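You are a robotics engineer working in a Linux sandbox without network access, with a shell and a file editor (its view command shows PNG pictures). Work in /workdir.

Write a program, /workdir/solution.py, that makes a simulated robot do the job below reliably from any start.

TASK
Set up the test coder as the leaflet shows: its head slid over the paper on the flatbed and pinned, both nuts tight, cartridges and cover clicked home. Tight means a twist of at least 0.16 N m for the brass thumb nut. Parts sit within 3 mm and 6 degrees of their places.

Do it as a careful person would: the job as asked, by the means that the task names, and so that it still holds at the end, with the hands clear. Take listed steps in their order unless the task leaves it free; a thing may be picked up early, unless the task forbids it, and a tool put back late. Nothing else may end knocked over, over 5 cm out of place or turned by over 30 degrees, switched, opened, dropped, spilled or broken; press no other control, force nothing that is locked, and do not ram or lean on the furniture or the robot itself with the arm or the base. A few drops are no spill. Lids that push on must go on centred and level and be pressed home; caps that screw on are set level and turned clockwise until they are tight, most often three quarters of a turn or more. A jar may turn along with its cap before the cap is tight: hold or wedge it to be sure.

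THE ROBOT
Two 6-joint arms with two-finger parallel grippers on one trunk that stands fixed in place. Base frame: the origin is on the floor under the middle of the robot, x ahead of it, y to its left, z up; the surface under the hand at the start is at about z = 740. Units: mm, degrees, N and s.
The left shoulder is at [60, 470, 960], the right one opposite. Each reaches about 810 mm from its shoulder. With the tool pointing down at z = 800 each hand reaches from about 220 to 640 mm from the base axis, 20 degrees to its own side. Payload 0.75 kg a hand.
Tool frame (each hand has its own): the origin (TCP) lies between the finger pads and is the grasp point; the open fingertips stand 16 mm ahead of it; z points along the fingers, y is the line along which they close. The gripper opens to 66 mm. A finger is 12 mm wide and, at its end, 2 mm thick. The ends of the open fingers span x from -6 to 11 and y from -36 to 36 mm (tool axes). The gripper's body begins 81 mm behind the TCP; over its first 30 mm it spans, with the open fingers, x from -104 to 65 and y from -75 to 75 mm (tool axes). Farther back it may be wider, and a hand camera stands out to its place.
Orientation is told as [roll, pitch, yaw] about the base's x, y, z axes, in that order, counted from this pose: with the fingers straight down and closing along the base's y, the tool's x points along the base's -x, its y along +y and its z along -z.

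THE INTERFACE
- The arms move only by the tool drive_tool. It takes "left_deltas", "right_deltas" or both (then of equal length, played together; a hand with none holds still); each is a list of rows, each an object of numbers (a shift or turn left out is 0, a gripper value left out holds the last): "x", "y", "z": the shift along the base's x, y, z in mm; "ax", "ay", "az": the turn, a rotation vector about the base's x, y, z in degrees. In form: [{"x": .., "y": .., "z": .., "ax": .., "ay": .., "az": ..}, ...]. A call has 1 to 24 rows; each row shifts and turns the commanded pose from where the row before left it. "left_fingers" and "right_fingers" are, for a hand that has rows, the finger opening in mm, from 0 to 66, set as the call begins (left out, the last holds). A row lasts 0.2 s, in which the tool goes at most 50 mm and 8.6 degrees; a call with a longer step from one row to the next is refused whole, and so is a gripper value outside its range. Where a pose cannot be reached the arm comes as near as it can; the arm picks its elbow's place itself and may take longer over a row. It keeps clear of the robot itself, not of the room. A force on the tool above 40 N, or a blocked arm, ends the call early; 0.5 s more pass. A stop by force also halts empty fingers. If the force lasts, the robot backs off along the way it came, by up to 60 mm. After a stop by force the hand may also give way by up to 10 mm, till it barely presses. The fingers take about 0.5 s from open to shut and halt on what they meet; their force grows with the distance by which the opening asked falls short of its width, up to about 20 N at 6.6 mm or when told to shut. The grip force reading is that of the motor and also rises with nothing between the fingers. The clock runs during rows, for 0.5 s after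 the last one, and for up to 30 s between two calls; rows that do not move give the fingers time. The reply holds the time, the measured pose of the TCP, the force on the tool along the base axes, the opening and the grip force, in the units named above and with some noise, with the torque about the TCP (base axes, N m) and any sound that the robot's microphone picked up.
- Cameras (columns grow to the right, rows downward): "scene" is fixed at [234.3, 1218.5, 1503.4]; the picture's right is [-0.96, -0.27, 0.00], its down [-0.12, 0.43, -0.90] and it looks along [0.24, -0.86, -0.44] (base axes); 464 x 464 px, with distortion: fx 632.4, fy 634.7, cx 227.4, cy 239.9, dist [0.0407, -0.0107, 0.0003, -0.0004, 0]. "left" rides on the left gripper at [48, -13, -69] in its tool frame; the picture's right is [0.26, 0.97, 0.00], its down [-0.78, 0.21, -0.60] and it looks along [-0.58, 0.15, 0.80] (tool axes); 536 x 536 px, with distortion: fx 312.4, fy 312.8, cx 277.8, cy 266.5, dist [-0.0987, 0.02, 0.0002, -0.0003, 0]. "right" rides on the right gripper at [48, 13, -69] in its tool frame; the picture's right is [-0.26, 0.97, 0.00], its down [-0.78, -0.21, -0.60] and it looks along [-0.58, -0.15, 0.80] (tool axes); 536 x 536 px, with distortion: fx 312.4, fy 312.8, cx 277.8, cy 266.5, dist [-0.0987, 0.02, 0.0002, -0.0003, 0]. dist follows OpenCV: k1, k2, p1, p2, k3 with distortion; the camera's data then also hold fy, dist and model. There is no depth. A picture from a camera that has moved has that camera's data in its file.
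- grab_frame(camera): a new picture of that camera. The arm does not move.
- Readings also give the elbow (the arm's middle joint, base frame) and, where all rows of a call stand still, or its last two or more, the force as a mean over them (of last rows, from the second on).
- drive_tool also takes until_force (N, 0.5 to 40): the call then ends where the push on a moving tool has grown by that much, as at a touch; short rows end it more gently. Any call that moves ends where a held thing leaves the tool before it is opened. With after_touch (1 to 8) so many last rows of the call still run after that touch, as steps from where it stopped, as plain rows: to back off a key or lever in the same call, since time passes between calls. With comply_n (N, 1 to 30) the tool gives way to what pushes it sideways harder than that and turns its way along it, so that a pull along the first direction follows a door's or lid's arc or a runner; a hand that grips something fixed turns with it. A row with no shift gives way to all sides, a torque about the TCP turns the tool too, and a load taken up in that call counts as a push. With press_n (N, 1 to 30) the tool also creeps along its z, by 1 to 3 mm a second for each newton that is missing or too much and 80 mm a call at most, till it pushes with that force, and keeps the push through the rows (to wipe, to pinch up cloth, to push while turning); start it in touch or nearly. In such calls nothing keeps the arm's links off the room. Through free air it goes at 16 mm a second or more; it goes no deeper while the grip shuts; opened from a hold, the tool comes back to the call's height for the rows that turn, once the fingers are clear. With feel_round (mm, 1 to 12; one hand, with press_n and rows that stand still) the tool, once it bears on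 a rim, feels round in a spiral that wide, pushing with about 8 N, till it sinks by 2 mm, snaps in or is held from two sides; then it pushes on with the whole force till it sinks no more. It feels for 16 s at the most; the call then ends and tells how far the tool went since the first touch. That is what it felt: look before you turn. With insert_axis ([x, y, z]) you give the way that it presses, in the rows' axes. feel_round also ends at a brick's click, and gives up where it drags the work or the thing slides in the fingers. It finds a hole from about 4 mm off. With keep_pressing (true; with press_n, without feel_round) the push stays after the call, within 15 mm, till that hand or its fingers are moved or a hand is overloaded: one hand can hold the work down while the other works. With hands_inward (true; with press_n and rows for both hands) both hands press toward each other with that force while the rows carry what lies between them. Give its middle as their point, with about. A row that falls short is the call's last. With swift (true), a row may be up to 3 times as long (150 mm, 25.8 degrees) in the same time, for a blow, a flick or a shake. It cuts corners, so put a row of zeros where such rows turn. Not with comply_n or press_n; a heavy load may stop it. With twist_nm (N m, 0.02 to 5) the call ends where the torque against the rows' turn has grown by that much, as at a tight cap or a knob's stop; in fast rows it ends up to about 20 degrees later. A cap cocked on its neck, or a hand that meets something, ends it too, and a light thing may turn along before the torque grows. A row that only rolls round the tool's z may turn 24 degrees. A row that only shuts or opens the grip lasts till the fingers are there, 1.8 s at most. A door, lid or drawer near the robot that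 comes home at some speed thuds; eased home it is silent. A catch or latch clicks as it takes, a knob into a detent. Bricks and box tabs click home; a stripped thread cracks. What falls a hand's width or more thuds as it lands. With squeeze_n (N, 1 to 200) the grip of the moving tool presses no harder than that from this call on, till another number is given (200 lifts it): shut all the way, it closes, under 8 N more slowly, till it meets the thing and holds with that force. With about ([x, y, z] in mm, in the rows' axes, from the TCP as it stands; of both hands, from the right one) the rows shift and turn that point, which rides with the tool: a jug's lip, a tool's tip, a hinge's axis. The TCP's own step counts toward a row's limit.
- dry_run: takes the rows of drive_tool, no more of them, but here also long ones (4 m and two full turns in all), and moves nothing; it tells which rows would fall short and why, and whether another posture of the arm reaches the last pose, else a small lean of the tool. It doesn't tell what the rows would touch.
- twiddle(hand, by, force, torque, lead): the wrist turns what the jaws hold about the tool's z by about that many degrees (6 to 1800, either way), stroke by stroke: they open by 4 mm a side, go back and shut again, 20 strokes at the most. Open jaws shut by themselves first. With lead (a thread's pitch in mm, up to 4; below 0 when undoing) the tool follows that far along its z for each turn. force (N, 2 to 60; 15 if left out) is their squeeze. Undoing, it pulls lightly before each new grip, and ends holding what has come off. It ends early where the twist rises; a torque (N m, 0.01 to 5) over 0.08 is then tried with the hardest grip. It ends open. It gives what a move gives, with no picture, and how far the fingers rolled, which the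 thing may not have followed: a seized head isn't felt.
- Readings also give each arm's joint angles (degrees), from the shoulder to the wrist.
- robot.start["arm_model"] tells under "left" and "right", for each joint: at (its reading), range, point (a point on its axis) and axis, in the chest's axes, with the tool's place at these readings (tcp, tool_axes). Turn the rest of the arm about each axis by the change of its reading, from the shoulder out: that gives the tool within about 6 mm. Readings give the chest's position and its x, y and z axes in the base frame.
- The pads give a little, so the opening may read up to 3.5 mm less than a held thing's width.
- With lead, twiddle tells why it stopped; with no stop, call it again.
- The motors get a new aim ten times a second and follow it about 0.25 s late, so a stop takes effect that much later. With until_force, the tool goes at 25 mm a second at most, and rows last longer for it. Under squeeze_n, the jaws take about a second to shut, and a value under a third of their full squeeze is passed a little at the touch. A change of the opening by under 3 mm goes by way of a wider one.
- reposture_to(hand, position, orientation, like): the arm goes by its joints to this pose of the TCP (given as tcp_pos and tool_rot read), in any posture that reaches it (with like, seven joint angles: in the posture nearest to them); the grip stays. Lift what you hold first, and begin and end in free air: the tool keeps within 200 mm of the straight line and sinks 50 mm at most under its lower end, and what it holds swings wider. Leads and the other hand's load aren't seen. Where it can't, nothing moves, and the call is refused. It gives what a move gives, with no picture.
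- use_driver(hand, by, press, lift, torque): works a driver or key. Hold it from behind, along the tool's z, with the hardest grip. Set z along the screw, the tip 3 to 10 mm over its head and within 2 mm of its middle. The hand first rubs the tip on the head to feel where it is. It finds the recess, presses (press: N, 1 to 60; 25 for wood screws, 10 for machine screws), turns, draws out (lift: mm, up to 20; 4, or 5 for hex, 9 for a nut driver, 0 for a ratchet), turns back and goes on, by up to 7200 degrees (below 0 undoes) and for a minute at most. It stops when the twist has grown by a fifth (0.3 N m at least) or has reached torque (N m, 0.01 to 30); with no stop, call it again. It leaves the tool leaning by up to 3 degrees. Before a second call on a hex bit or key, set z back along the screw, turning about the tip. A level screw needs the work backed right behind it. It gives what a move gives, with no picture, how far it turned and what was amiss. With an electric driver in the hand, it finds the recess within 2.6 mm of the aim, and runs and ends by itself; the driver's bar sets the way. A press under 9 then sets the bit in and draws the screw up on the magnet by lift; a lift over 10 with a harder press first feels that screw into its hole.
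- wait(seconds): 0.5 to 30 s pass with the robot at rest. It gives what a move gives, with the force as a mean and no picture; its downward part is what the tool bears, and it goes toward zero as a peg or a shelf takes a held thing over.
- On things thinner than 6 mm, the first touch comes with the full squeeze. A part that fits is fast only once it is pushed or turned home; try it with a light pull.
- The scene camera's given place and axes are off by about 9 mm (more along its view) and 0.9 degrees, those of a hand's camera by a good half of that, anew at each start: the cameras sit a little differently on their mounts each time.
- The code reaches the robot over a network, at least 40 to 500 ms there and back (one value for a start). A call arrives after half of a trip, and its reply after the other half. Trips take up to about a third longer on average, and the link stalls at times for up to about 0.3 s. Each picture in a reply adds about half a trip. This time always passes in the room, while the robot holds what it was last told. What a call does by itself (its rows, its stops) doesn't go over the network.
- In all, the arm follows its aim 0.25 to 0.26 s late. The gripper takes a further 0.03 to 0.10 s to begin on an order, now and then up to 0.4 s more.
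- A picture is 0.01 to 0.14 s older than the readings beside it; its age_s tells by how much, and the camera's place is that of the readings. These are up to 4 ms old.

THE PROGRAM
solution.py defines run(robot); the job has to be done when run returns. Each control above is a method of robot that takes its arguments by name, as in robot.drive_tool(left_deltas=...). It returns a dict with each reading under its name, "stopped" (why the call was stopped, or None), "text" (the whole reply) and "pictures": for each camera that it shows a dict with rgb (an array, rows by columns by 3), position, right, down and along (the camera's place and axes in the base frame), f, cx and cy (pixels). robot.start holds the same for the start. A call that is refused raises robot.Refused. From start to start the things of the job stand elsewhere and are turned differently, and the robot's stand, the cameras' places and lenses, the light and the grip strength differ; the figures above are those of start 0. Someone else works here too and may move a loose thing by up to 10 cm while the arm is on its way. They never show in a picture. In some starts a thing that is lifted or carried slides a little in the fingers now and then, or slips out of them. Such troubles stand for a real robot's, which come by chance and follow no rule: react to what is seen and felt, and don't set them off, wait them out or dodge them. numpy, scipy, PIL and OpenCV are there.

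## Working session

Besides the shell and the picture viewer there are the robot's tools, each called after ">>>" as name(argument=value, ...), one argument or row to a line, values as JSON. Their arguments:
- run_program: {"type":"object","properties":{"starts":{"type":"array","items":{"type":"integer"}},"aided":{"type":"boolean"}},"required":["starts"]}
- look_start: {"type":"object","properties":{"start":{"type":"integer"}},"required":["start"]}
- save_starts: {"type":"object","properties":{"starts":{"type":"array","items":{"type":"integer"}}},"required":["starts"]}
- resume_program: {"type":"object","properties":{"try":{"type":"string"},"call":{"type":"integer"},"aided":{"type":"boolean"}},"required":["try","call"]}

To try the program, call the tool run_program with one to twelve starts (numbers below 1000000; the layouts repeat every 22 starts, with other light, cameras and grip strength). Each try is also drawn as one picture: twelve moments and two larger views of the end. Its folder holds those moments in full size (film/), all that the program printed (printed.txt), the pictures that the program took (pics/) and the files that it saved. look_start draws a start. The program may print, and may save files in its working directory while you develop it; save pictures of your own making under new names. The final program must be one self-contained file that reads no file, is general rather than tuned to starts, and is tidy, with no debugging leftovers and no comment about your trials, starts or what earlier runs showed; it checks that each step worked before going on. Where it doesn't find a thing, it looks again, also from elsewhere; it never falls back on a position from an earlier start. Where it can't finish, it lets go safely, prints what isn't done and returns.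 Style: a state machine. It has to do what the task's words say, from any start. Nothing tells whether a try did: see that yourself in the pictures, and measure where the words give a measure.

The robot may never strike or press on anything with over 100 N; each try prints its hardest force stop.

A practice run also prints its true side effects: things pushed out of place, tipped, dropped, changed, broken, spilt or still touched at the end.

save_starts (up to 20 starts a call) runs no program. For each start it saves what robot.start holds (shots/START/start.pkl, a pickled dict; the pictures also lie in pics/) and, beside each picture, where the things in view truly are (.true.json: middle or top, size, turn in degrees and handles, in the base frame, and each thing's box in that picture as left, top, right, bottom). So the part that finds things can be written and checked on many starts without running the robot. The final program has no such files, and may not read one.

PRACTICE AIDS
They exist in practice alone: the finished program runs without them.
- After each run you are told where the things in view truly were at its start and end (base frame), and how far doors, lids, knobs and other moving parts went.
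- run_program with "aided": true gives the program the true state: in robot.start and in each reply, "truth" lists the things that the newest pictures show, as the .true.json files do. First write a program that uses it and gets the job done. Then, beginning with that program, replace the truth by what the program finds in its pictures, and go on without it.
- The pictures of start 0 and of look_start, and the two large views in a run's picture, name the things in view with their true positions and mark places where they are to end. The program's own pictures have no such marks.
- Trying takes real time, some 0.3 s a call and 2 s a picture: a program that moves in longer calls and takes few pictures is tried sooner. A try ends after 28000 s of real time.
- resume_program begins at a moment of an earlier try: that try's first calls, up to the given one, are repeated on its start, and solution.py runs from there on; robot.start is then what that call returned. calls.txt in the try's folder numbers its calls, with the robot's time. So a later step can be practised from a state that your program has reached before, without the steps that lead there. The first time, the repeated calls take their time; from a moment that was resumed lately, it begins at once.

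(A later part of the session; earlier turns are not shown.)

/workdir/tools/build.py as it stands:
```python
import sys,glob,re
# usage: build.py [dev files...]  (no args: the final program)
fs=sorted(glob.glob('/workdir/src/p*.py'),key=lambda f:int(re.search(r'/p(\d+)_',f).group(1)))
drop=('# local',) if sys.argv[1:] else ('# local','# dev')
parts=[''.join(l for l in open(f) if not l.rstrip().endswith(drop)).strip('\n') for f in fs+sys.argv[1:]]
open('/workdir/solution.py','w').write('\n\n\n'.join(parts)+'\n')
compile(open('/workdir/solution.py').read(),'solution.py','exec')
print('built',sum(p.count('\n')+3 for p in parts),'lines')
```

```bash
cd /workdir; python3 tools/build.py; python3 tools/unused.py; grep -n "say(\|# dev\|# local\|open(\|pickle" solution.py; awk 'length>130' solution.py | wc -l; diff bak/final_044.py solution.py | grep '^>' | cut -c1-140; head -30 solution.py; python3 -c "
import importlib.util,time
t=time.time();s=importlib.util.spec_from_file_location('s','solution.py');m=importlib.util.module_from_spec(s);s.loader.exec_module(m);print('ok',time.time()-t)"
```

```text
built 2851 lines
0
>     s = Shape(2.0).cylinder(0, 0, 11, -45.5, 45.5, frame=axle)
>     s.cylinder(0, 0, 4, 45.5, 60, frame=axle, foot=0).cylinder(0, 0, 4, -60, -45.5, frame=axle, head=0)
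>     return Kind("roller", "dark", s, [((0, 0, 10), EX, 22), ((0, 43.5, 10), EX, 22, 3)], EITHER_WAY, [(0, 0, 0)])
> RAKE_TIP = np.array([0, -60.0, 11])  # in the roller's frame
> RAKE_GAP, RAKE_STROKE, RAKE_HOVER, RAKE_SAG = 7.0, 80.0, 68.0, 3.0
>     places[:, :3, :3], places[:, :3, 3] = turns, part.middle * (1, 1, 0) - back * way + 8 * EZ - turns @ RAKE_TIP
>             costs = np.max([way_costs(hand, obstacles, raised(tools, -RAKE_SAG), grasp.width, each, load, FINE)
> def fit_near(view, kind, T, solids):
>     """The fit of a resting part, seen from close by, that lies at this pose or a little beside it."""
>     fit = fit_part([view], kind, T, solids, (10, 6, 4, 3, 2))
>     if fit.likeness > SURE_LIKENESS:
>         return fit
>     middle = pose(apply(T, kind.middle))
>     poses = [middle @ spin(angle) @ inverse(middle) @ T for angle in (0, -7, 7, -14, 14)]
>     guesses = best_guesses(view, kind, poses, solids, 2, 2.5)[:4]
>     best = max((fit_part([view], kind, guess, solids, (8, 6, 4, 3, 2)) for guess in guesses),
>                key=lambda each: each.likeness, default=fit)
>     return best if best.likeness > max(fit.likeness + 0.06, FAIR_LIKENESS) else fit
> 
> 
>         fit = fit_near(view, part.kind, part.pose, solids)
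>     def press_home(self, place, seat):
>         """Presses the entered part down and tells whether it clicked, or stands firm at about its place."""
>         clicks, doubt = seat.clicks, min(4.5, 0.35 * seat.lead)
>             if self.has_clicked if clicks else self.is_blocked and self.height(place) < (1.2 if attempt < 3 else doubt):
>                     else self.enter(place, seat.lead, way) and self.press_home(place, seat)):
>         """Lowers the upright roller behind a part and draws that along, as far as the hand goes freely."""
>         def drawn():
>             return self.miss(self.over(move.place, 0), apply(self.part.pose, RAKE_TIP)) @ move.way
> 
>         descent = [(0, height, pace) for height, pace in ((RAKE_HOVER, 5.0), (15, 8.0), (0, 3.0), (0, 3.0))]
>         stroke = [(share * RAKE_STROKE, 0, 2.0) for share in (0.12, 0.3, 0.5, 0.75, 1)]
>         for length, height, pace in descent + stroke:
>             self.glide(self.over(shifted(move.place, length * move.way), height), pace)
>             if self.reply["stopped"] or length > 0 and drawn() < length - RAKE_GAP:
>                 break
>         back = np.clip(drawn(), 0, 2 * RAKE_GAP)
>         part.pose = shifted(part.pose, max(drawn() - back, 0) * move.way)
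>         self.glide(shifted(self.tool, -back * move.way), 2.0, free=False)
> HEAD_ASIDE = 45.0  # where the head leaves room for raking, well short of its place
>         self.stranded, self.raked, self.rakings_left = None, None, MOST_RAKINGS
>         if self.raked is not None:
>             self.forget(self.raked, self.raked.middle)
>             self.raked = None
>         def raking_cost(part, setting):
>             return min(cheapest(rake_moves(hand, setting, part, ROLLER.grasps)).cost for hand in self.hands)
> 
>                     and any(raking_cost(part, each) < np.inf for each in (cleared, scene)))
>         scene, cleared = self.scene, self.scene.with_head_at(HEAD_ASIDE)
>         stranded = next(filter(is_stranded, parts), None)
>         if stranded is not None and scene.head_y > HEAD_ASIDE + 5:
>             if raking_cost(stranded, cleared) < raking_cost(stranded, scene) - 1:
>                 return self.make_way
>         self.stranded, self.rakings_left = stranded, 0 if stranded is None else self.rakings_left - 1
>     def make_way(self):
>         """Shifts the head out of the raking hand's way."""
>         return self.slide(HEAD_ASIDE)
> 
>         """Draws the stranded part into reach with the held roller. Once that is laid down, the part is looked for anew."""
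>         self.raked, self.stranded, self.is_direct = self.stranded, None, False
>         self.move.hand.rake(self.raked, self.move)
>         return self.rest
>     def slide(self, end=0.0):
>         """Slides the head toward its place over the paper, or another end, as far as one grip allows."""
>             target = start + share * (end - start)
import collections
import copy
import functools
import itertools

import cv2
import numpy as np
from scipy.spatial import ConvexHull
from scipy.spatial.transform import Rotation

# ---------------------------------------------------------------------------------------------
# Geometry. Poses are 4 x 4 matrices; lengths are in mm and angles in degrees.
# ---------------------------------------------------------------------------------------------

EX, EY, EZ = np.eye(3)
RAD = np.pi / 180


def unit(v):
    v = np.asarray(v, float)
    return v / np.maximum(np.linalg.norm(v, axis=-1, keepdims=True), 1e-12)


def turn(vector):
    """Rotation matrix of a rotation vector."""
    return cv2.Rodrigues(np.asarray(vector, float) * RAD)[0]


def turn_of(R):
    """Rotation vector of a rotation matrix."""
ok 1.1813526153564453
```

```bash
cd /workdir; cp solution.py bak/final_048.py; rm -rf bak/src_048; cp -r src bak/src_048
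```

```text
(no output)
```

>>> run_program(
  starts=[1045,1046,1047,1048,1049,1050,1051,1052,1053,1054,1055,1056],
)

```text
start 1045: the program ran to its end; ended at 1105 s after 507 calls; force stops 0; side effects: none; picture: runs/048_start1045/film.png
truly, at the start (base frame, mm): paper guide middle [436.0, -385.0, 748.0], turned -177.0 degrees; paper guide middle [365.0, -199.0, 748.0], turned 122.0 degrees; hold-down roller middle [462.0, -250.0, 760.0], turned -90.0 degrees; lock pin middle [282.0, -260.0, 750.0], turned -37.0 degrees; photo eye middle [387.0, -268.0, 764.0], turned -1.0 degrees; brass thumb nut middle [255.0, -124.0, 748.0], turned -53.0 degrees; brass thumb nut middle [678.0, -320.0, 748.0], turned -139.0 degrees; print cartridge middle [297.0, 336.0, 770.0], turned 137.0 degrees; print cartridge middle [329.0, 268.0, 770.0], turned -21.0 degrees; print cartridge middle [412.0, 287.0, 770.0], turned 156.0 degrees; head cover middle [545.0, 406.0, 765.0], turned 159.0 degrees; coder head middle [474.0, 147.0, 807.0], slid to 0.0 (shut 0.0, open 215.0)
truly, at the end (base frame, mm): paper guide middle [361.0, -61.0, 770.0], turned -90.0 degrees; paper guide middle [360.0, 62.0, 770.0], turned -90.0 degrees; hold-down roller middle [303.0, 0.0, 773.0], turned -90.0 degrees; lock pin middle [514.0, 0.0, 858.0], turned 90.0 degrees; photo eye middle [434.0, 56.0, 806.0], turned -103.0 degrees; brass thumb nut middle [345.0, 61.0, 786.0], turned -52.0 degrees; brass thumb nut middle [345.0, -61.0, 786.0], turned -53.0 degrees; head cover middle [434.0, 0.0, 833.0], turned 90.0 degrees
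truly, parts that move: coder head slides from 0 (shut) to 215 (open) mm: 0 at the start, 0 to 146.5 on the way, 145.3 at the end
The coder is set up.

start 1046: the program ran to its end; ended at 975 s after 477 calls; force stops 0; side effects: none; picture: runs/048_start1046/film.png
truly, at the start (base frame, mm): paper guide middle [615.0, -204.0, 748.0], turned -166.0 degrees; paper guide middle [470.0, -415.0, 748.0], turned -65.0 degrees; hold-down roller middle [462.0, -250.0, 760.0], turned -90.0 degrees; lock pin middle [346.0, -189.0, 750.0], turned 170.0 degrees; photo eye middle [328.0, -365.0, 764.0], turned -149.0 degrees; brass thumb nut middle [393.0, -243.0, 748.0], turned -15.0 degrees; brass thumb nut middle [379.0, -330.0, 748.0], turned -105.0 degrees; print cartridge middle [443.0, 314.0, 770.0], turned 179.0 degrees; print cartridge middle [375.0, 411.0, 770.0], turned 115.0 degrees; print cartridge middle [244.0, 1.0, 770.0], turned 0.0 degrees; head cover middle [529.0, 382.0, 765.0], turned -122.0 degrees; coder head middle [474.0, 147.0, 807.0], slid to 0.0 (shut 0.0, open 215.0)
truly, at the end (base frame, mm): paper guide middle [360.0, -61.0, 770.0], turned -90.0 degrees; paper guide middle [361.0, 61.0, 770.0], turned 90.0 degrees; hold-down roller middle [303.0, 0.0, 773.0], turned 90.0 degrees; lock pin middle [513.0, 0.0, 858.0], turned -178.0 degrees; photo eye middle [434.0, 57.0, 806.0], turned 75.0 degrees; brass thumb nut middle [345.0, -61.0, 786.0], turned 84.0 degrees; brass thumb nut middle [345.0, 61.0, 786.0], turned -56.0 degrees; head cover middle [434.0, 0.0, 833.0], turned 90.0 degrees
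truly, parts that move: coder head slides from 0 (shut) to 215 (open) mm: 0 at the start, 0 to 145.6 on the way, 145 at the end
The coder is set up.

start 1047: the program ran to its end; ended at 1161 s after 522 calls; force stops 0; side effects: none; picture: runs/048_start1047/film.png
truly, at the start (base frame, mm): paper guide middle [399.0, -467.0, 748.0], turned 9.0 degrees; paper guide middle [548.0, -594.0, 748.0], turned -80.0 degrees; hold-down roller middle [512.0, -400.0, 760.0], turned -90.0 degrees; lock pin middle [514.0, -296.0, 750.0], turned 96.0 degrees; photo eye middle [347.0, -323.0, 764.0], turned 179.0 degrees; brass thumb nut middle [375.0, -405.0, 748.0], turned -75.0 degrees; brass thumb nut middle [636.0, -363.0, 748.0], turned 72.0 degrees; print cartridge middle [474.0, 107.0, 770.0], turned -131.0 degrees; print cartridge middle [312.0, 77.0, 770.0], turned 174.0 degrees; print cartridge middle [352.0, 309.0, 770.0], turned 7.0 degrees; head cover middle [599.0, 190.0, 765.0], turned 70.0 degrees; coder head middle [524.0, -3.0, 807.0], slid to 0.0 (shut 0.0, open 215.0)
truly, at the end (base frame, mm): paper guide middle [412.0, -88.0, 770.0], turned -90.0 degrees; paper guide middle [411.0, -210.0, 770.0], turned 89.0 degrees; hold-down roller middle [353.0, -151.0, 773.0], turned -90.0 degrees; lock pin middle [565.0, -150.0, 858.0], turned -165.0 degrees; photo eye middle [484.0, -93.0, 806.0], turned 178.0 degrees; brass thumb nut middle [395.0, -89.0, 786.0], turned 82.0 degrees; brass thumb nut middle [395.0, -211.0, 786.0], turned 13.0 degrees; head cover middle [484.0, -150.0, 833.0], turned 90.0 degrees
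truly, parts that move: coder head slides from 0 (shut) to 215 (open) mm: 0 at the start, 0 to 145.2 on the way, 145 at the end
The coder is set up.

start 1048: the program ran to its end; ended at 1220 s after 577 calls; force stops 0; side effects: none; picture: runs/048_start1048/film.png
truly, at the start (base frame, mm): paper guide middle [647.0, -210.0, 748.0], turned 4.0 degrees; paper guide middle [377.0, -408.0, 748.0], turned -66.0 degrees; hold-down roller middle [462.0, -350.0, 760.0], turned -90.0 degrees; lock pin middle [599.0, -88.0, 750.0], turned 64.0 degrees; photo eye middle [275.0, -236.0, 764.0], turned -32.0 degrees; brass thumb nut middle [545.0, -463.0, 748.0], turned -121.0 degrees; brass thumb nut middle [295.0, -321.0, 748.0], turned -102.0 degrees; print cartridge middle [398.0, 169.0, 770.0], turned 123.0 degrees; print cartridge middle [318.0, 367.0, 770.0], turned -60.0 degrees; print cartridge middle [499.0, 179.0, 770.0], turned 26.0 degrees; head cover middle [356.0, 269.0, 765.0], turned -153.0 degrees; coder head middle [474.0, 47.0, 807.0], slid to 0.0 (shut 0.0, open 215.0)
truly, at the end (base frame, mm): paper guide middle [362.0, -160.0, 770.0], turned -90.0 degrees; paper guide middle [362.0, -38.0, 770.0], turned -90.0 degrees; hold-down roller middle [304.0, -99.0, 773.0], turned -90.0 degrees; lock pin middle [514.0, -100.0, 858.0], turned -134.0 degrees; photo eye middle [434.0, -43.0, 806.0], turned 14.0 degrees; brass thumb nut middle [345.0, -39.0, 786.0], turned 21.0 degrees; brass thumb nut middle [345.0, -161.0, 786.0], turned 48.0 degrees; head cover middle [434.0, -100.0, 833.0], turned 90.0 degrees
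truly, parts that move: coder head slides from 0 (shut) to 215 (open) mm: 0 at the start, 0 to 145.5 on the way, 145.1 at the end
The coder is set up.

start 1049: the program ran to its end; ended at 1112 s after 522 calls; force stops 0; side effects: none; picture: runs/048_start1049/film.png
truly, at the start (base frame, mm): paper guide middle [365.0, -205.0, 748.0], turned 95.0 degrees; hold-down roller middle [462.0, -250.0, 760.0], turned -90.0 degrees; lock pin middle [602.0, -350.0, 750.0], turned -40.0 degrees; photo eye middle [352.0, -277.0, 764.0], turned 160.0 degrees; brass thumb nut middle [447.0, -384.0, 748.0], turned 156.0 degrees; brass thumb nut middle [641.0, -289.0, 748.0], turned -14.0 degrees; print cartridge middle [285.0, 437.0, 770.0], turned -40.0 degrees; print cartridge middle [421.0, 469.0, 770.0], turned 83.0 degrees; print cartridge middle [605.0, 42.0, 770.0], turned -165.0 degrees; head cover middle [399.0, 390.0, 765.0], turned -142.0 degrees; coder head middle [474.0, 147.0, 807.0], slid to 0.0 (shut 0.0, open 215.0)
truly, at the end (base frame, mm): paper guide middle [361.0, 62.0, 770.0], turned -90.0 degrees; paper guide middle [361.0, -61.0, 770.0], turned 91.0 degrees; hold-down roller middle [303.0, 1.0, 773.0], turned -90.0 degrees; photo eye middle [434.0, 57.0, 806.0], turned -81.0 degrees; brass thumb nut middle [345.0, 61.0, 786.0], turned 156.0 degrees; brass thumb nut middle [345.0, -61.0, 786.0], turned -75.0 degrees; head cover middle [434.0, 0.0, 833.0], turned 90.0 degrees; leaflet middle [666.0, 392.0, 873.0], turned -85.0 degrees
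truly, parts that move: coder head slides from 0 (shut) to 215 (open) mm: 0 at the start, 0 to 146 on the way, 145 at the end
The coder is set up.

start 1050: the program ran to its end; ended at 1163 s after 585 calls; force stops 0; side effects: none; picture: runs/048_start1050/film.png
truly, at the start (base frame, mm): paper guide middle [248.0, 212.0, 748.0], turned -2.0 degrees; paper guide middle [648.0, 81.0, 748.0], turned 24.0 degrees; hold-down roller middle [462.0, -50.0, 760.0], turned -90.0 degrees; lock pin middle [372.0, -144.0, 750.0], turned 133.0 degrees; photo eye middle [288.0, -92.0, 764.0], turned 80.0 degrees; brass thumb nut middle [350.0, -54.0, 748.0], turned 154.0 degrees; brass thumb nut middle [536.0, -215.0, 748.0], turned 109.0 degrees; print cartridge middle [437.0, 644.0, 770.0], turned -12.0 degrees; print cartridge middle [281.0, 442.0, 770.0], turned 130.0 degrees; print cartridge middle [373.0, 561.0, 770.0], turned -60.0 degrees; head cover middle [654.0, 223.0, 765.0], turned -95.0 degrees; coder head middle [474.0, 347.0, 807.0], slid to 0.0 (shut 0.0, open 215.0)
truly, at the end (base frame, mm): paper guide middle [361.0, 261.0, 770.0], turned -90.0 degrees; paper guide middle [362.0, 139.0, 770.0], turned 91.0 degrees; hold-down roller middle [302.0, 200.0, 773.0], turned 90.0 degrees; lock pin middle [514.0, 200.0, 858.0], turned 161.0 degrees; photo eye middle [434.0, 257.0, 806.0], turned 96.0 degrees; brass thumb nut middle [345.0, 261.0, 786.0], turned -39.0 degrees; brass thumb nut middle [345.0, 139.0, 786.0], turned -33.0 degrees; head cover middle [434.0, 200.0, 833.0], turned 91.0 degrees; coder head middle [474.0, 202.0, 807.0], slid to 145.0 (shut 0.0, open 215.0)
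truly, parts that move: coder head slides from 0 (shut) to 215 (open) mm: 0 at the start, 0 to 145.3 on the way, 145 at the end
The coder is set up.

start 1051: the program ran to its end; ended at 1013 s after 487 calls; force stops 0; side effects: none; picture: runs/048_start1051/film.png
truly, at the start (base frame, mm): paper guide middle [270.0, -344.0, 748.0], turned -13.0 degrees; paper guide middle [449.0, -397.0, 748.0], turned -134.0 degrees; hold-down roller middle [462.0, -250.0, 760.0], turned -90.0 degrees; lock pin middle [407.0, -156.0, 750.0], turned -19.0 degrees; photo eye middle [580.0, -233.0, 764.0], turned -27.0 degrees; brass thumb nut middle [310.0, -276.0, 748.0], turned 35.0 degrees; brass thumb nut middle [283.0, -198.0, 748.0], turned -27.0 degrees; print cartridge middle [576.0, 96.0, 770.0], turned -170.0 degrees; print cartridge middle [388.0, 372.0, 770.0], turned 107.0 degrees; print cartridge middle [456.0, 405.0, 770.0], turned 10.0 degrees; head cover middle [306.0, 385.0, 765.0], turned 125.0 degrees; coder head middle [474.0, 147.0, 807.0], slid to 0.0 (shut 0.0, open 215.0)
truly, at the end (base frame, mm): paper guide middle [362.0, 62.0, 770.0], turned 90.0 degrees; paper guide middle [361.0, -61.0, 770.0], turned -90.0 degrees; hold-down roller middle [303.0, 0.0, 773.0], turned 90.0 degrees; photo eye middle [434.0, 57.0, 806.0], turned -149.0 degrees; brass thumb nut middle [345.0, 61.0, 786.0], turned 23.0 degrees; brass thumb nut middle [345.0, -61.0, 786.0], turned 123.0 degrees; head cover middle [434.0, 0.0, 833.0], turned 90.0 degrees
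truly, parts that move: coder head slides from 0 (shut) to 215 (open) mm: 0 at the start, 0 to 145.6 on the way, 144.9 at the end
The coder is set up.

start 1052: the program ran to its end; ended at 1366 s after 629 calls; force stops 0; side effects: none; picture: runs/048_start1052/film.png
truly, at the start (base frame, mm): paper guide middle [396.0, -293.0, 748.0], turned 86.0 degrees; paper guide middle [412.0, -177.0, 748.0], turned -107.0 degrees; hold-down roller middle [512.0, -150.0, 760.0], turned -90.0 degrees; lock pin middle [668.0, 297.0, 750.0], turned -37.0 degrees; photo eye middle [477.0, -293.0, 764.0], turned -30.0 degrees; brass thumb nut middle [304.0, 119.0, 748.0], turned 156.0 degrees; brass thumb nut middle [363.0, -80.0, 748.0], turned 126.0 degrees; print cartridge middle [518.0, 409.0, 770.0], turned 167.0 degrees; print cartridge middle [413.0, 556.0, 770.0], turned -179.0 degrees; print cartridge middle [638.0, 360.0, 770.0], turned -170.0 degrees; head cover middle [423.0, 469.0, 765.0], turned -88.0 degrees; coder head middle [524.0, 247.0, 807.0], slid to 0.0 (shut 0.0, open 215.0)
truly, at the end (base frame, mm): paper guide middle [411.0, 39.0, 770.0], turned -88.0 degrees; paper guide middle [412.0, 160.0, 770.0], turned -89.0 degrees; hold-down roller middle [352.0, 99.0, 773.0], turned -90.0 degrees; lock pin middle [564.0, 100.0, 858.0], turned 14.0 degrees; photo eye middle [484.0, 157.0, 806.0], turned -136.0 degrees; brass thumb nut middle [395.0, 161.0, 786.0], turned -131.0 degrees; brass thumb nut middle [395.0, 39.0, 786.0], turned 68.0 degrees; head cover middle [484.0, 100.0, 833.0], turned 90.0 degrees
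truly, parts that move: coder head slides from 0 (shut) to 215 (open) mm: 0 at the start, 0 to 145.5 on the way, 145.1 at the end
The coder is set up.

start 1053: the program ran to its end; ended at 1087 s after 510 calls; force stops 0; side effects: none; picture: runs/048_start1053/film.png
truly, at the start (base frame, mm): paper guide middle [323.0, -184.0, 748.0], turned -160.0 degrees; paper guide middle [381.0, -263.0, 748.0], turned -25.0 degrees; hold-down roller middle [462.0, -250.0, 760.0], turned -90.0 degrees; photo eye middle [297.0, -312.0, 764.0], turned 82.0 degrees; brass thumb nut middle [282.0, -263.0, 748.0], turned -98.0 degrees; brass thumb nut middle [611.0, -238.0, 748.0], turned -30.0 degrees; print cartridge middle [395.0, 454.0, 770.0], turned 26.0 degrees; print cartridge middle [287.0, 531.0, 770.0], turned -112.0 degrees; head cover middle [378.0, 366.0, 765.0], turned -106.0 degrees; coder head middle [474.0, 147.0, 807.0], slid to 0.0 (shut 0.0, open 215.0)
truly, at the end (base frame, mm): paper guide middle [361.0, 61.0, 770.0], turned 90.0 degrees; paper guide middle [361.0, -61.0, 770.0], turned 90.0 degrees; hold-down roller middle [304.0, 0.0, 773.0], turned 90.0 degrees; photo eye middle [434.0, 57.0, 806.0], turned -27.0 degrees; brass thumb nut middle [345.0, 61.0, 786.0], turned -83.0 degrees; brass thumb nut middle [345.0, -61.0, 786.0], turned -7.0 degrees; head cover middle [434.0, 0.0, 833.0], turned 90.0 degrees
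truly, parts that move: coder head slides from 0 (shut) to 215 (open) mm: 0 at the start, 0 to 145.6 on the way, 144.8 at the end
The coder is set up.

start 1054: the program ran to its end; ended at 1121 s after 525 calls; force stops 0; side effects: none; picture: runs/048_start1054/film.png
truly, at the start (base frame, mm): paper guide middle [479.0, -145.0, 748.0], turned -84.0 degrees; paper guide middle [342.0, -317.0, 748.0], turned -85.0 degrees; hold-down roller middle [462.0, -250.0, 760.0], turned -90.0 degrees; lock pin middle [582.0, -129.0, 750.0], turned -13.0 degrees; photo eye middle [369.0, -188.0, 764.0], turned -49.0 degrees; brass thumb nut middle [581.0, -209.0, 748.0], turned 178.0 degrees; brass thumb nut middle [322.0, -189.0, 748.0], turned 174.0 degrees; print cartridge middle [353.0, 325.0, 770.0], turned 33.0 degrees; print cartridge middle [473.0, 293.0, 770.0], turned -66.0 degrees; print cartridge middle [416.0, 253.0, 770.0], turned -19.0 degrees; head cover middle [388.0, 449.0, 765.0], turned 128.0 degrees; coder head middle [474.0, 147.0, 807.0], slid to 0.0 (shut 0.0, open 215.0); leaflet middle [686.0, 298.0, 873.0], turned -91.0 degrees
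truly, at the end (base frame, mm): paper guide middle [360.0, -62.0, 770.0], turned -90.0 degrees; paper guide middle [362.0, 62.0, 770.0], turned 90.0 degrees; hold-down roller middle [303.0, 0.0, 773.0], turned 90.0 degrees; lock pin middle [514.0, 1.0, 858.0], turned 166.0 degrees; photo eye middle [434.0, 58.0, 806.0], turned -79.0 degrees; brass thumb nut middle [345.0, 61.0, 786.0], turned 79.0 degrees; brass thumb nut middle [345.0, -61.0, 786.0], turned -124.0 degrees; head cover middle [434.0, 0.0, 833.0], turned 90.0 degrees
truly, parts that move: coder head slides from 0 (shut) to 215 (open) mm: 0 at the start, 0 to 146.2 on the way, 145.1 at the end
The coder is set up.

start 1055: the program ran to its end; ended at 1227 s after 524 calls; force stops 0; side effects: none; picture: runs/048_start1055/film.png
truly, at the start (base frame, mm): paper guide middle [305.0, -290.0, 748.0], turned 173.0 degrees; paper guide middle [676.0, -227.0, 748.0], turned 115.0 degrees; hold-down roller middle [462.0, -350.0, 760.0], turned -90.0 degrees; photo eye middle [312.0, -360.0, 764.0], turned 27.0 degrees; brass thumb nut middle [383.0, -400.0, 748.0], turned -108.0 degrees; brass thumb nut middle [393.0, -286.0, 748.0], turned -116.0 degrees; print cartridge middle [336.0, 189.0, 770.0], turned 126.0 degrees; print cartridge middle [287.0, 258.0, 770.0], turned -104.0 degrees; print cartridge middle [451.0, 321.0, 770.0], turned -31.0 degrees; head cover middle [486.0, 223.0, 765.0], turned 64.0 degrees; coder head middle [474.0, 47.0, 807.0], slid to 0.0 (shut 0.0, open 215.0)
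truly, at the end (base frame, mm): paper guide middle [361.0, -38.0, 770.0], turned 90.0 degrees; paper guide middle [360.0, -161.0, 770.0], turned 90.0 degrees; hold-down roller middle [303.0, -100.0, 773.0], turned -90.0 degrees; photo eye middle [434.0, -42.0, 806.0], turned 120.0 degrees; brass thumb nut middle [345.0, -161.0, 786.0], turned 157.0 degrees; brass thumb nut middle [345.0, -39.0, 786.0], turned -71.0 degrees; head cover middle [434.0, -100.0, 833.0], turned 90.0 degrees
truly, parts that move: coder head slides from 0 (shut) to 215 (open) mm: 0 at the start, 0 to 146.5 on the way, 144.8 at the end
The coder is set up.

start 1056: the program ran to its end; ended at 1326 s after 547 calls; force stops 0; side effects: none; picture: runs/048_start1056/film.png
truly, at the start (base frame, mm): paper guide middle [455.0, -339.0, 748.0], turned -179.0 degrees; paper guide middle [368.0, -336.0, 748.0], turned -68.0 degrees; hold-down roller middle [512.0, -400.0, 760.0], turned -90.0 degrees; photo eye middle [323.0, -495.0, 764.0], turned 35.0 degrees; brass thumb nut middle [702.0, -384.0, 748.0], turned 137.0 degrees; brass thumb nut middle [665.0, -308.0, 748.0], turned -40.0 degrees; print cartridge middle [548.0, 191.0, 770.0], turned -59.0 degrees; print cartridge middle [330.0, 117.0, 770.0], turned 127.0 degrees; print cartridge middle [640.0, 74.0, 770.0], turned -120.0 degrees; head cover middle [376.0, 285.0, 765.0], turned 101.0 degrees; coder head middle [524.0, -3.0, 807.0], slid to 0.0 (shut 0.0, open 215.0)
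truly, at the end (base frame, mm): paper guide middle [411.0, -211.0, 770.0], turned 90.0 degrees; hold-down roller middle [352.0, -149.0, 773.0], turned -90.0 degrees; brass thumb nut middle [395.0, -211.0, 786.0], turned -148.0 degrees; head cover middle [484.0, -150.0, 833.0], turned 90.0 degrees
truly, parts that move: coder head slides from 0 (shut) to 215 (open) mm: 0 at the start, 0 to 145.2 on the way, 145 at the end
The coder is set up.
```

```bash
cd /workdir; cat tools/end_pics.py; python3 tools/end_pics.py 048 /tmp/e.png 1045 1046 1047 1048 1049 1050 1051 1052 1053 1054 1055 1056
```

```text
import sys, glob, os
from PIL import Image, ImageDraw
run, out = sys.argv[1], sys.argv[2]
starts = sys.argv[3:]
W, cols = 300, 6
sheet = Image.new("RGB", (W*cols, W*-(-2*len(starts)//cols)))
i = 0
for s in starts:
    fs = sorted((f for f in glob.glob(f"runs/{run}_start{s}/pics/*.png") if "scene" not in f), key=lambda f: int(os.path.basename(f).split('_')[0]))
    for f in fs[-2:]:
        im = Image.open(f).convert("RGB").resize((W, W), Image.LANCZOS)
        ImageDraw.Draw(im).text((4, 4), f"{s} {os.path.basename(f)}", fill=(255, 0, 255))
        sheet.paste(im, (i % cols*W, i//cols*W)); i += 1
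sheet.save(out)
```

View /tmp/e.png

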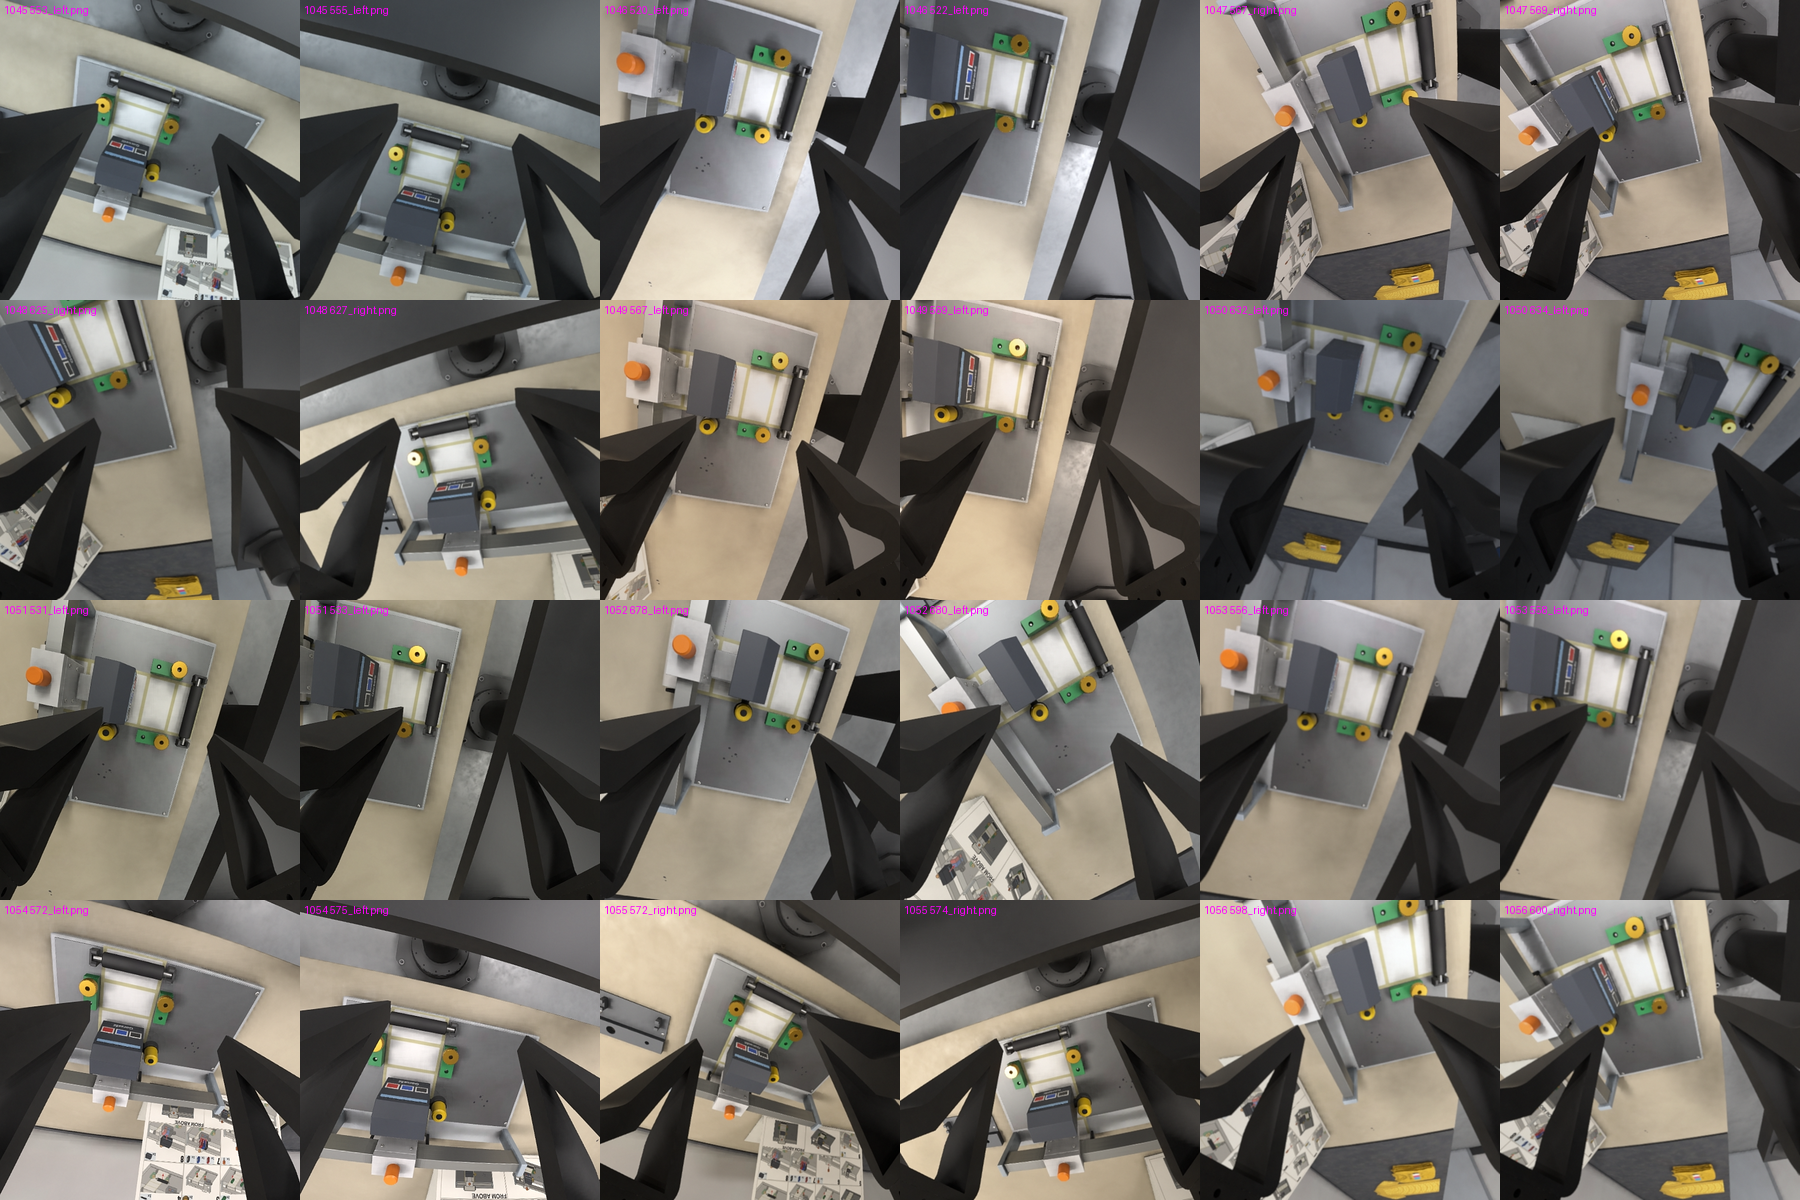

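>>> run_program(
  starts=[1057,1058,1059,1060,1061,1062,1063,1064,1065,1066],
)

```text
start 1057: the program ran to its end; ended at 1219 s after 534 calls; force stops 0; side effects: none; picture: runs/049_start1057/film.png
truly, at the start (base frame, mm): paper guide middle [333.0, -373.0, 748.0], turned 64.0 degrees; paper guide middle [378.0, -305.0, 748.0], turned 75.0 degrees; hold-down roller middle [512.0, -300.0, 760.0], turned -90.0 degrees; lock pin middle [643.0, -318.0, 750.0], turned -8.0 degrees; photo eye middle [368.0, -254.0, 764.0], turned 136.0 degrees; brass thumb nut middle [721.0, -194.0, 748.0], turned 35.0 degrees; brass thumb nut middle [490.0, -427.0, 748.0], turned -162.0 degrees; print cartridge middle [509.0, 314.0, 770.0], turned 129.0 degrees; print cartridge middle [398.0, 329.0, 770.0], turned 41.0 degrees; print cartridge middle [498.0, 235.0, 770.0], turned -18.0 degrees; head cover middle [473.0, 468.0, 765.0], turned -32.0 degrees; coder head middle [524.0, 97.0, 807.0], slid to 0.0 (shut 0.0, open 215.0)
truly, at the end (base frame, mm): paper guide middle [410.0, 10.0, 770.0], turned -90.0 degrees; paper guide middle [411.0, -111.0, 770.0], turned 90.0 degrees; hold-down roller middle [353.0, -50.0, 773.0], turned 90.0 degrees; lock pin middle [564.0, -50.0, 858.0], turned 105.0 degrees; photo eye middle [484.0, 6.0, 806.0], turned -20.0 degrees; brass thumb nut middle [395.0, -111.0, 786.0], turned 70.0 degrees; brass thumb nut middle [395.0, 11.0, 786.0], turned 98.0 degrees; head cover middle [484.0, -50.0, 833.0], turned 90.0 degrees
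truly, parts that move: coder head slides from 0 (shut) to 215 (open) mm: 0 at the start, 0 to 146.7 on the way, 145.3 at the end
The coder is set up.

start 1058: the program ran to its end; ended at 1081 s after 515 calls; force stops 0; side effects: none; picture: runs/049_start1058/film.png
truly, at the start (base frame, mm): paper guide middle [663.0, -130.0, 748.0], turned -7.0 degrees; paper guide middle [328.0, -293.0, 748.0], turned -160.0 degrees; hold-down roller middle [462.0, -250.0, 760.0], turned -90.0 degrees; lock pin middle [386.0, -333.0, 750.0], turned -156.0 degrees; photo eye middle [685.0, -287.0, 764.0], turned 55.0 degrees; brass thumb nut middle [339.0, -416.0, 748.0], turned 151.0 degrees; brass thumb nut middle [374.0, -223.0, 748.0], turned -162.0 degrees; print cartridge middle [289.0, 411.0, 770.0], turned -166.0 degrees; print cartridge middle [295.0, 352.0, 770.0], turned -61.0 degrees; print cartridge middle [621.0, -31.0, 770.0], turned 38.0 degrees; head cover middle [471.0, 315.0, 765.0], turned -141.0 degrees; coder head middle [474.0, 147.0, 807.0], slid to 0.0 (shut 0.0, open 215.0)
truly, at the end (base frame, mm): paper guide middle [362.0, -61.0, 770.0], turned -89.0 degrees; paper guide middle [362.0, 62.0, 770.0], turned -90.0 degrees; hold-down roller middle [303.0, 0.0, 773.0], turned 90.0 degrees; photo eye middle [434.0, 58.0, 806.0], turned -76.0 degrees; brass thumb nut middle [345.0, -61.0, 786.0], turned -37.0 degrees; brass thumb nut middle [345.0, 61.0, 786.0], turned 22.0 degrees; head cover middle [434.0, 0.0, 833.0], turned 90.0 degrees
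truly, parts that move: coder head slides from 0 (shut) to 215 (open) mm: 0 at the start, 0 to 145.6 on the way, 144.9 at the end
The coder is set up.

start 1059: the program ran to its end; ended at 1209 s after 573 calls; force stops 0; side effects: none; picture: runs/049_start1059/film.png
truly, at the start (base frame, mm): paper guide middle [602.0, -327.0, 748.0], turned 93.0 degrees; paper guide middle [392.0, -374.0, 748.0], turned 104.0 degrees; hold-down roller middle [462.0, -450.0, 760.0], turned -90.0 degrees; lock pin middle [600.0, -93.0, 750.0], turned 141.0 degrees; photo eye middle [333.0, -417.0, 764.0], turned -99.0 degrees; brass thumb nut middle [396.0, -518.0, 748.0], turned -112.0 degrees; brass thumb nut middle [679.0, -498.0, 748.0], turned -164.0 degrees; print cartridge middle [550.0, 103.0, 770.0], turned 32.0 degrees; print cartridge middle [348.0, 102.0, 770.0], turned -26.0 degrees; print cartridge middle [672.0, -112.0, 770.0], turned 87.0 degrees; head cover middle [432.0, 259.0, 765.0], turned -137.0 degrees; coder head middle [474.0, -53.0, 807.0], slid to 0.0 (shut 0.0, open 215.0)
truly, at the end (base frame, mm): paper guide middle [362.0, -261.0, 770.0], turned 89.0 degrees; paper guide middle [362.0, -138.0, 770.0], turned 90.0 degrees; hold-down roller middle [302.0, -200.0, 773.0], turned -90.0 degrees; lock pin middle [515.0, -201.0, 858.0], turned -135.0 degrees; brass thumb nut middle [345.0, -261.0, 786.0], turned -160.0 degrees; head cover middle [434.0, -200.0, 833.0], turned 91.0 degrees; coder head middle [474.0, -198.0, 807.0], slid to 144.9 (shut 0.0, open 215.0)
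truly, parts that move: coder head slides from 0 (shut) to 215 (open) mm: 0 at the start, 0 to 145.5 on the way, 144.9 at the end
The coder is set up.

start 1060: the program ran to its end; ended at 1044 s after 456 calls; force stops 0; side effects: none; picture: runs/049_start1060/film.png
truly, at the start (base frame, mm): paper guide middle [325.0, -268.0, 748.0], turned 82.0 degrees; paper guide middle [409.0, -325.0, 748.0], turned 59.0 degrees; hold-down roller middle [512.0, -350.0, 760.0], turned -90.0 degrees; lock pin middle [642.0, -364.0, 750.0], turned -85.0 degrees; photo eye middle [695.0, -438.0, 764.0], turned 158.0 degrees; brass thumb nut middle [382.0, -532.0, 748.0], turned 44.0 degrees; brass thumb nut middle [391.0, -383.0, 748.0], turned 36.0 degrees; print cartridge middle [641.0, 19.0, 770.0], turned 82.0 degrees; print cartridge middle [378.0, 245.0, 770.0], turned 151.0 degrees; print cartridge middle [498.0, 328.0, 770.0], turned -130.0 degrees; head cover middle [542.0, 201.0, 765.0], turned -9.0 degrees; coder head middle [524.0, 47.0, 807.0], slid to 0.0 (shut 0.0, open 215.0)
truly, at the end (base frame, mm): paper guide middle [411.0, -39.0, 770.0], turned -90.0 degrees; paper guide middle [411.0, -161.0, 770.0], turned -90.0 degrees; hold-down roller middle [353.0, -99.0, 773.0], turned 90.0 degrees; photo eye middle [695.0, -438.0, 764.0], turned 158.0 degrees; brass thumb nut middle [395.0, -161.0, 786.0], turned -170.0 degrees; print cartridge middle [656.0, 74.0, 750.0], turned 63.0 degrees; print cartridge middle [378.0, 245.0, 770.0], turned 151.0 degrees; print cartridge middle [498.0, 328.0, 770.0], turned -130.0 degrees; head cover middle [541.0, 201.0, 765.0], turned -9.0 degrees
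truly, parts that move: coder head slides from 0 (shut) to 215 (open) mm: 0 at the start, 0 to 145.6 on the way, 144.9 at the end
Giving up: the black cartridge cannot be taken where it seems to lie
Not done: black cartridge, blue cartridge, red cartridge, cover, photo eye

start 1061: the program ran to its end; ended at 966 s after 497 calls; force stops 0; side effects: none; picture: runs/049_start1061/film.png
truly, at the start (base frame, mm): paper guide middle [721.0, -245.0, 748.0], turned 19.0 degrees; paper guide middle [346.0, -416.0, 748.0], turned 130.0 degrees; hold-down roller middle [462.0, -250.0, 760.0], turned -90.0 degrees; lock pin middle [383.0, -177.0, 750.0], turned -89.0 degrees; photo eye middle [597.0, -219.0, 764.0], turned 118.0 degrees; brass thumb nut middle [398.0, -313.0, 748.0], turned -138.0 degrees; brass thumb nut middle [379.0, -197.0, 748.0], turned 107.0 degrees; print cartridge middle [447.0, 284.0, 770.0], turned -19.0 degrees; print cartridge middle [325.0, 504.0, 770.0], turned -36.0 degrees; print cartridge middle [383.0, 441.0, 770.0], turned 109.0 degrees; head cover middle [328.0, 312.0, 765.0], turned 134.0 degrees; coder head middle [474.0, 147.0, 807.0], slid to 0.0 (shut 0.0, open 215.0)
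truly, at the end (base frame, mm): paper guide middle [362.0, -60.0, 770.0], turned 90.0 degrees; paper guide middle [362.0, 62.0, 770.0], turned -90.0 degrees; hold-down roller middle [303.0, 0.0, 773.0], turned 90.0 degrees; lock pin middle [514.0, 0.0, 858.0], turned -125.0 degrees; photo eye middle [434.0, 57.0, 806.0], turned -59.0 degrees; brass thumb nut middle [345.0, 61.0, 786.0], turned 74.0 degrees; head cover middle [434.0, 0.0, 833.0], turned 90.0 degrees
truly, parts that move: coder head slides from 0 (shut) to 215 (open) mm: 0 at the start, 0 to 145.9 on the way, 144.9 at the end
The coder is set up.

start 1062: the program ran to its end; ended at 1135 s after 501 calls; force stops 0; side effects: none; picture: runs/049_start1062/film.png
truly, at the start (base frame, mm): paper guide middle [395.0, -314.0, 748.0], turned 157.0 degrees; paper guide middle [637.0, -191.0, 748.0], turned 45.0 degrees; hold-down roller middle [462.0, -350.0, 760.0], turned -90.0 degrees; lock pin middle [461.0, -505.0, 750.0], turned -26.0 degrees; photo eye middle [268.0, -222.0, 764.0], turned -47.0 degrees; brass thumb nut middle [377.0, -539.0, 748.0], turned -158.0 degrees; brass thumb nut middle [311.0, -326.0, 748.0], turned 60.0 degrees; print cartridge middle [342.0, 245.0, 770.0], turned 126.0 degrees; print cartridge middle [366.0, 176.0, 770.0], turned 50.0 degrees; print cartridge middle [630.0, 25.0, 770.0], turned 36.0 degrees; head cover middle [508.0, 232.0, 765.0], turned 119.0 degrees; coder head middle [474.0, 47.0, 807.0], slid to 0.0 (shut 0.0, open 215.0)
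truly, at the end (base frame, mm): paper guide middle [361.0, -39.0, 770.0], turned 90.0 degrees; paper guide middle [361.0, -161.0, 770.0], turned -90.0 degrees; hold-down roller middle [302.0, -101.0, 773.0], turned -90.0 degrees; lock pin middle [513.0, -100.0, 858.0], turned 74.0 degrees; photo eye middle [434.0, -42.0, 806.0], turned 28.0 degrees; brass thumb nut middle [345.0, -161.0, 786.0], turned 92.0 degrees; brass thumb nut middle [345.0, -39.0, 786.0], turned -127.0 degrees; print cartridge middle [434.0, -76.0, 805.0], turned -90.0 degrees; print cartridge middle [434.0, -100.0, 804.0], turned -90.0 degrees; print cartridge middle [434.0, -124.0, 804.0], turned 90.0 degrees; head cover middle [434.0, -100.0, 833.0], turned 90.0 degrees
truly, parts that move: coder head slides from 0 (shut) to 215 (open) mm: 0 at the start, 0 to 145.4 on the way, 144.9 at the end
The coder is set up.

start 1063: the program ran to its end; ended at 1030 s after 496 calls; force stops 1, the hardest at 40 N; side effects: none; picture: runs/049_start1063/film.png
truly, at the start (base frame, mm): paper guide middle [351.0, -349.0, 748.0], turned -162.0 degrees; paper guide middle [626.0, -230.0, 748.0], turned -37.0 degrees; hold-down roller middle [462.0, -300.0, 760.0], turned -90.0 degrees; lock pin middle [598.0, 33.0, 750.0], turned -124.0 degrees; photo eye middle [331.0, -447.0, 764.0], turned 20.0 degrees; brass thumb nut middle [359.0, -226.0, 748.0], turned -127.0 degrees; brass thumb nut middle [309.0, -258.0, 748.0], turned -177.0 degrees; print cartridge middle [504.0, 229.0, 770.0], turned 174.0 degrees; print cartridge middle [437.0, 243.0, 770.0], turned 76.0 degrees; print cartridge middle [385.0, 346.0, 770.0], turned -110.0 degrees; head cover middle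 [539.0, 311.0, 765.0], turned 1.0 degrees; coder head middle [474.0, 97.0, 807.0], slid to 0.0 (shut 0.0, open 215.0)
truly, at the end (base frame, mm): paper guide middle [361.0, 10.0, 770.0], turned -90.0 degrees; paper guide middle [361.0, -111.0, 770.0], turned 90.0 degrees; hold-down roller middle [303.0, -49.0, 773.0], turned -90.0 degrees; photo eye middle [434.0, 6.0, 806.0], turned 20.0 degrees; brass thumb nut middle [345.0, -111.0, 786.0], turned -4.0 degrees; brass thumb nut middle [345.0, 11.0, 786.0], turned -33.0 degrees; head cover middle [434.0, -50.0, 833.0], turned 90.0 degrees
truly, parts that move: coder head slides from 0 (shut) to 215 (open) mm: 0 at the start, 0 to 146.2 on the way, 145.1 at the end
The coder is set up.

start 1064: the program ran to its end; ended at 1168 s after 521 calls; force stops 0; side effects: none; picture: runs/049_start1064/film.png
truly, at the start (base frame, mm): paper guide middle [609.0, -273.0, 748.0], turned 163.0 degrees; paper guide middle [366.0, -184.0, 748.0], turned -73.0 degrees; hold-down roller middle [462.0, -250.0, 760.0], turned -90.0 degrees; lock pin middle [283.0, -170.0, 750.0], turned 99.0 degrees; photo eye middle [426.0, -391.0, 764.0], turned 43.0 degrees; brass thumb nut middle [374.0, -351.0, 748.0], turned 168.0 degrees; brass thumb nut middle [668.0, -217.0, 748.0], turned -154.0 degrees; print cartridge middle [414.0, 286.0, 770.0], turned -71.0 degrees; print cartridge middle [487.0, 323.0, 770.0], turned 26.0 degrees; print cartridge middle [317.0, 456.0, 770.0], turned 86.0 degrees; head cover middle [431.0, 479.0, 765.0], turned 91.0 degrees; coder head middle [474.0, 147.0, 807.0], slid to 0.0 (shut 0.0, open 215.0)
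truly, at the end (base frame, mm): paper guide middle [361.0, 61.0, 770.0], turned 91.0 degrees; paper guide middle [361.0, -60.0, 770.0], turned -90.0 degrees; hold-down roller middle [302.0, -1.0, 773.0], turned -90.0 degrees; lock pin middle [514.0, 0.0, 858.0], turned -179.0 degrees; photo eye middle [434.0, 57.0, 806.0], turned -52.0 degrees; brass thumb nut middle [345.0, 61.0, 786.0], turned 18.0 degrees; brass thumb nut middle [345.0, -61.0, 786.0], turned -22.0 degrees; head cover middle [434.0, 0.0, 833.0], turned 90.0 degrees
truly, parts that move: coder head slides from 0 (shut) to 215 (open) mm: 0 at the start, 0 to 146.2 on the way, 145.1 at the end
The coder is set up.

start 1065: the program ran to its end; ended at 1062 s after 488 calls; force stops 0; side effects: none; picture: runs/049_start1065/film.png
truly, at the start (base frame, mm): paper guide middle [284.0, -84.0, 748.0], turned 117.0 degrees; paper guide middle [322.0, -210.0, 748.0], turned 93.0 degrees; hold-down roller middle [462.0, -150.0, 760.0], turned -90.0 degrees; lock pin middle [316.0, -303.0, 750.0], turned -124.0 degrees; photo eye middle [568.0, -223.0, 764.0], turned -94.0 degrees; brass thumb nut middle [394.0, -68.0, 748.0], turned 96.0 degrees; brass thumb nut middle [321.0, -164.0, 748.0], turned 76.0 degrees; print cartridge middle [339.0, 384.0, 770.0], turned 150.0 degrees; print cartridge middle [597.0, 297.0, 770.0], turned 96.0 degrees; print cartridge middle [314.0, 609.0, 770.0], turned -37.0 degrees; head cover middle [563.0, 396.0, 765.0], turned 87.0 degrees; coder head middle [474.0, 247.0, 807.0], slid to 0.0 (shut 0.0, open 215.0)
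truly, at the end (base frame, mm): paper guide middle [362.0, 160.0, 770.0], turned -90.0 degrees; paper guide middle [361.0, 38.0, 770.0], turned -89.0 degrees; hold-down roller middle [302.0, 99.0, 773.0], turned 90.0 degrees; lock pin middle [515.0, 101.0, 858.0], turned 120.0 degrees; photo eye middle [434.0, 157.0, 806.0], turned -168.0 degrees; brass thumb nut middle [345.0, 39.0, 786.0], turned -165.0 degrees; brass thumb nut middle [345.0, 161.0, 786.0], turned -156.0 degrees; head cover middle [434.0, 100.0, 833.0], turned 90.0 degrees
truly, parts that move: coder head slides from 0 (shut) to 215 (open) mm: 0 at the start, 0 to 146 on the way, 145 at the end
The coder is set up.

start 1066: the program ran to its end; ended at 979 s after 497 calls; force stops 0; side effects: none; picture: runs/049_start1066/film.png
truly, at the start (base frame, mm): paper guide middle [395.0, -260.0, 748.0], turned 88.0 degrees; paper guide middle [427.0, -345.0, 748.0], turned 14.0 degrees; hold-down roller middle [512.0, -300.0, 760.0], turned -90.0 degrees; lock pin middle [389.0, -205.0, 750.0], turned 31.0 degrees; photo eye middle [321.0, -180.0, 764.0], turned -103.0 degrees; brass thumb nut middle [678.0, -201.0, 748.0], turned -180.0 degrees; brass thumb nut middle [307.0, -228.0, 748.0], turned 142.0 degrees; print cartridge middle [692.0, 175.0, 770.0], turned 150.0 degrees; print cartridge middle [299.0, 97.0, 770.0], turned 4.0 degrees; print cartridge middle [437.0, 243.0, 770.0], turned -3.0 degrees; head cover middle [617.0, 364.0, 765.0], turned 32.0 degrees; coder head middle [524.0, 97.0, 807.0], slid to 0.0 (shut 0.0, open 215.0)
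truly, at the end (base frame, mm): paper guide middle [412.0, -110.0, 770.0], turned -90.0 degrees; paper guide middle [412.0, 12.0, 770.0], turned 90.0 degrees; hold-down roller middle [353.0, -50.0, 773.0], turned 90.0 degrees; lock pin middle [565.0, -50.0, 858.0], turned 113.0 degrees; photo eye middle [484.0, 7.0, 806.0], turned -101.0 degrees; brass thumb nut middle [395.0, -111.0, 786.0], turned -105.0 degrees; brass thumb nut middle [395.0, 11.0, 786.0], turned 62.0 degrees; head cover middle [484.0, -50.0, 833.0], turned 90.0 degrees
truly, parts that move: coder head slides from 0 (shut) to 215 (open) mm: 0 at the start, 0 to 145.7 on the way, 145.3 at the end
The coder is set up.
```

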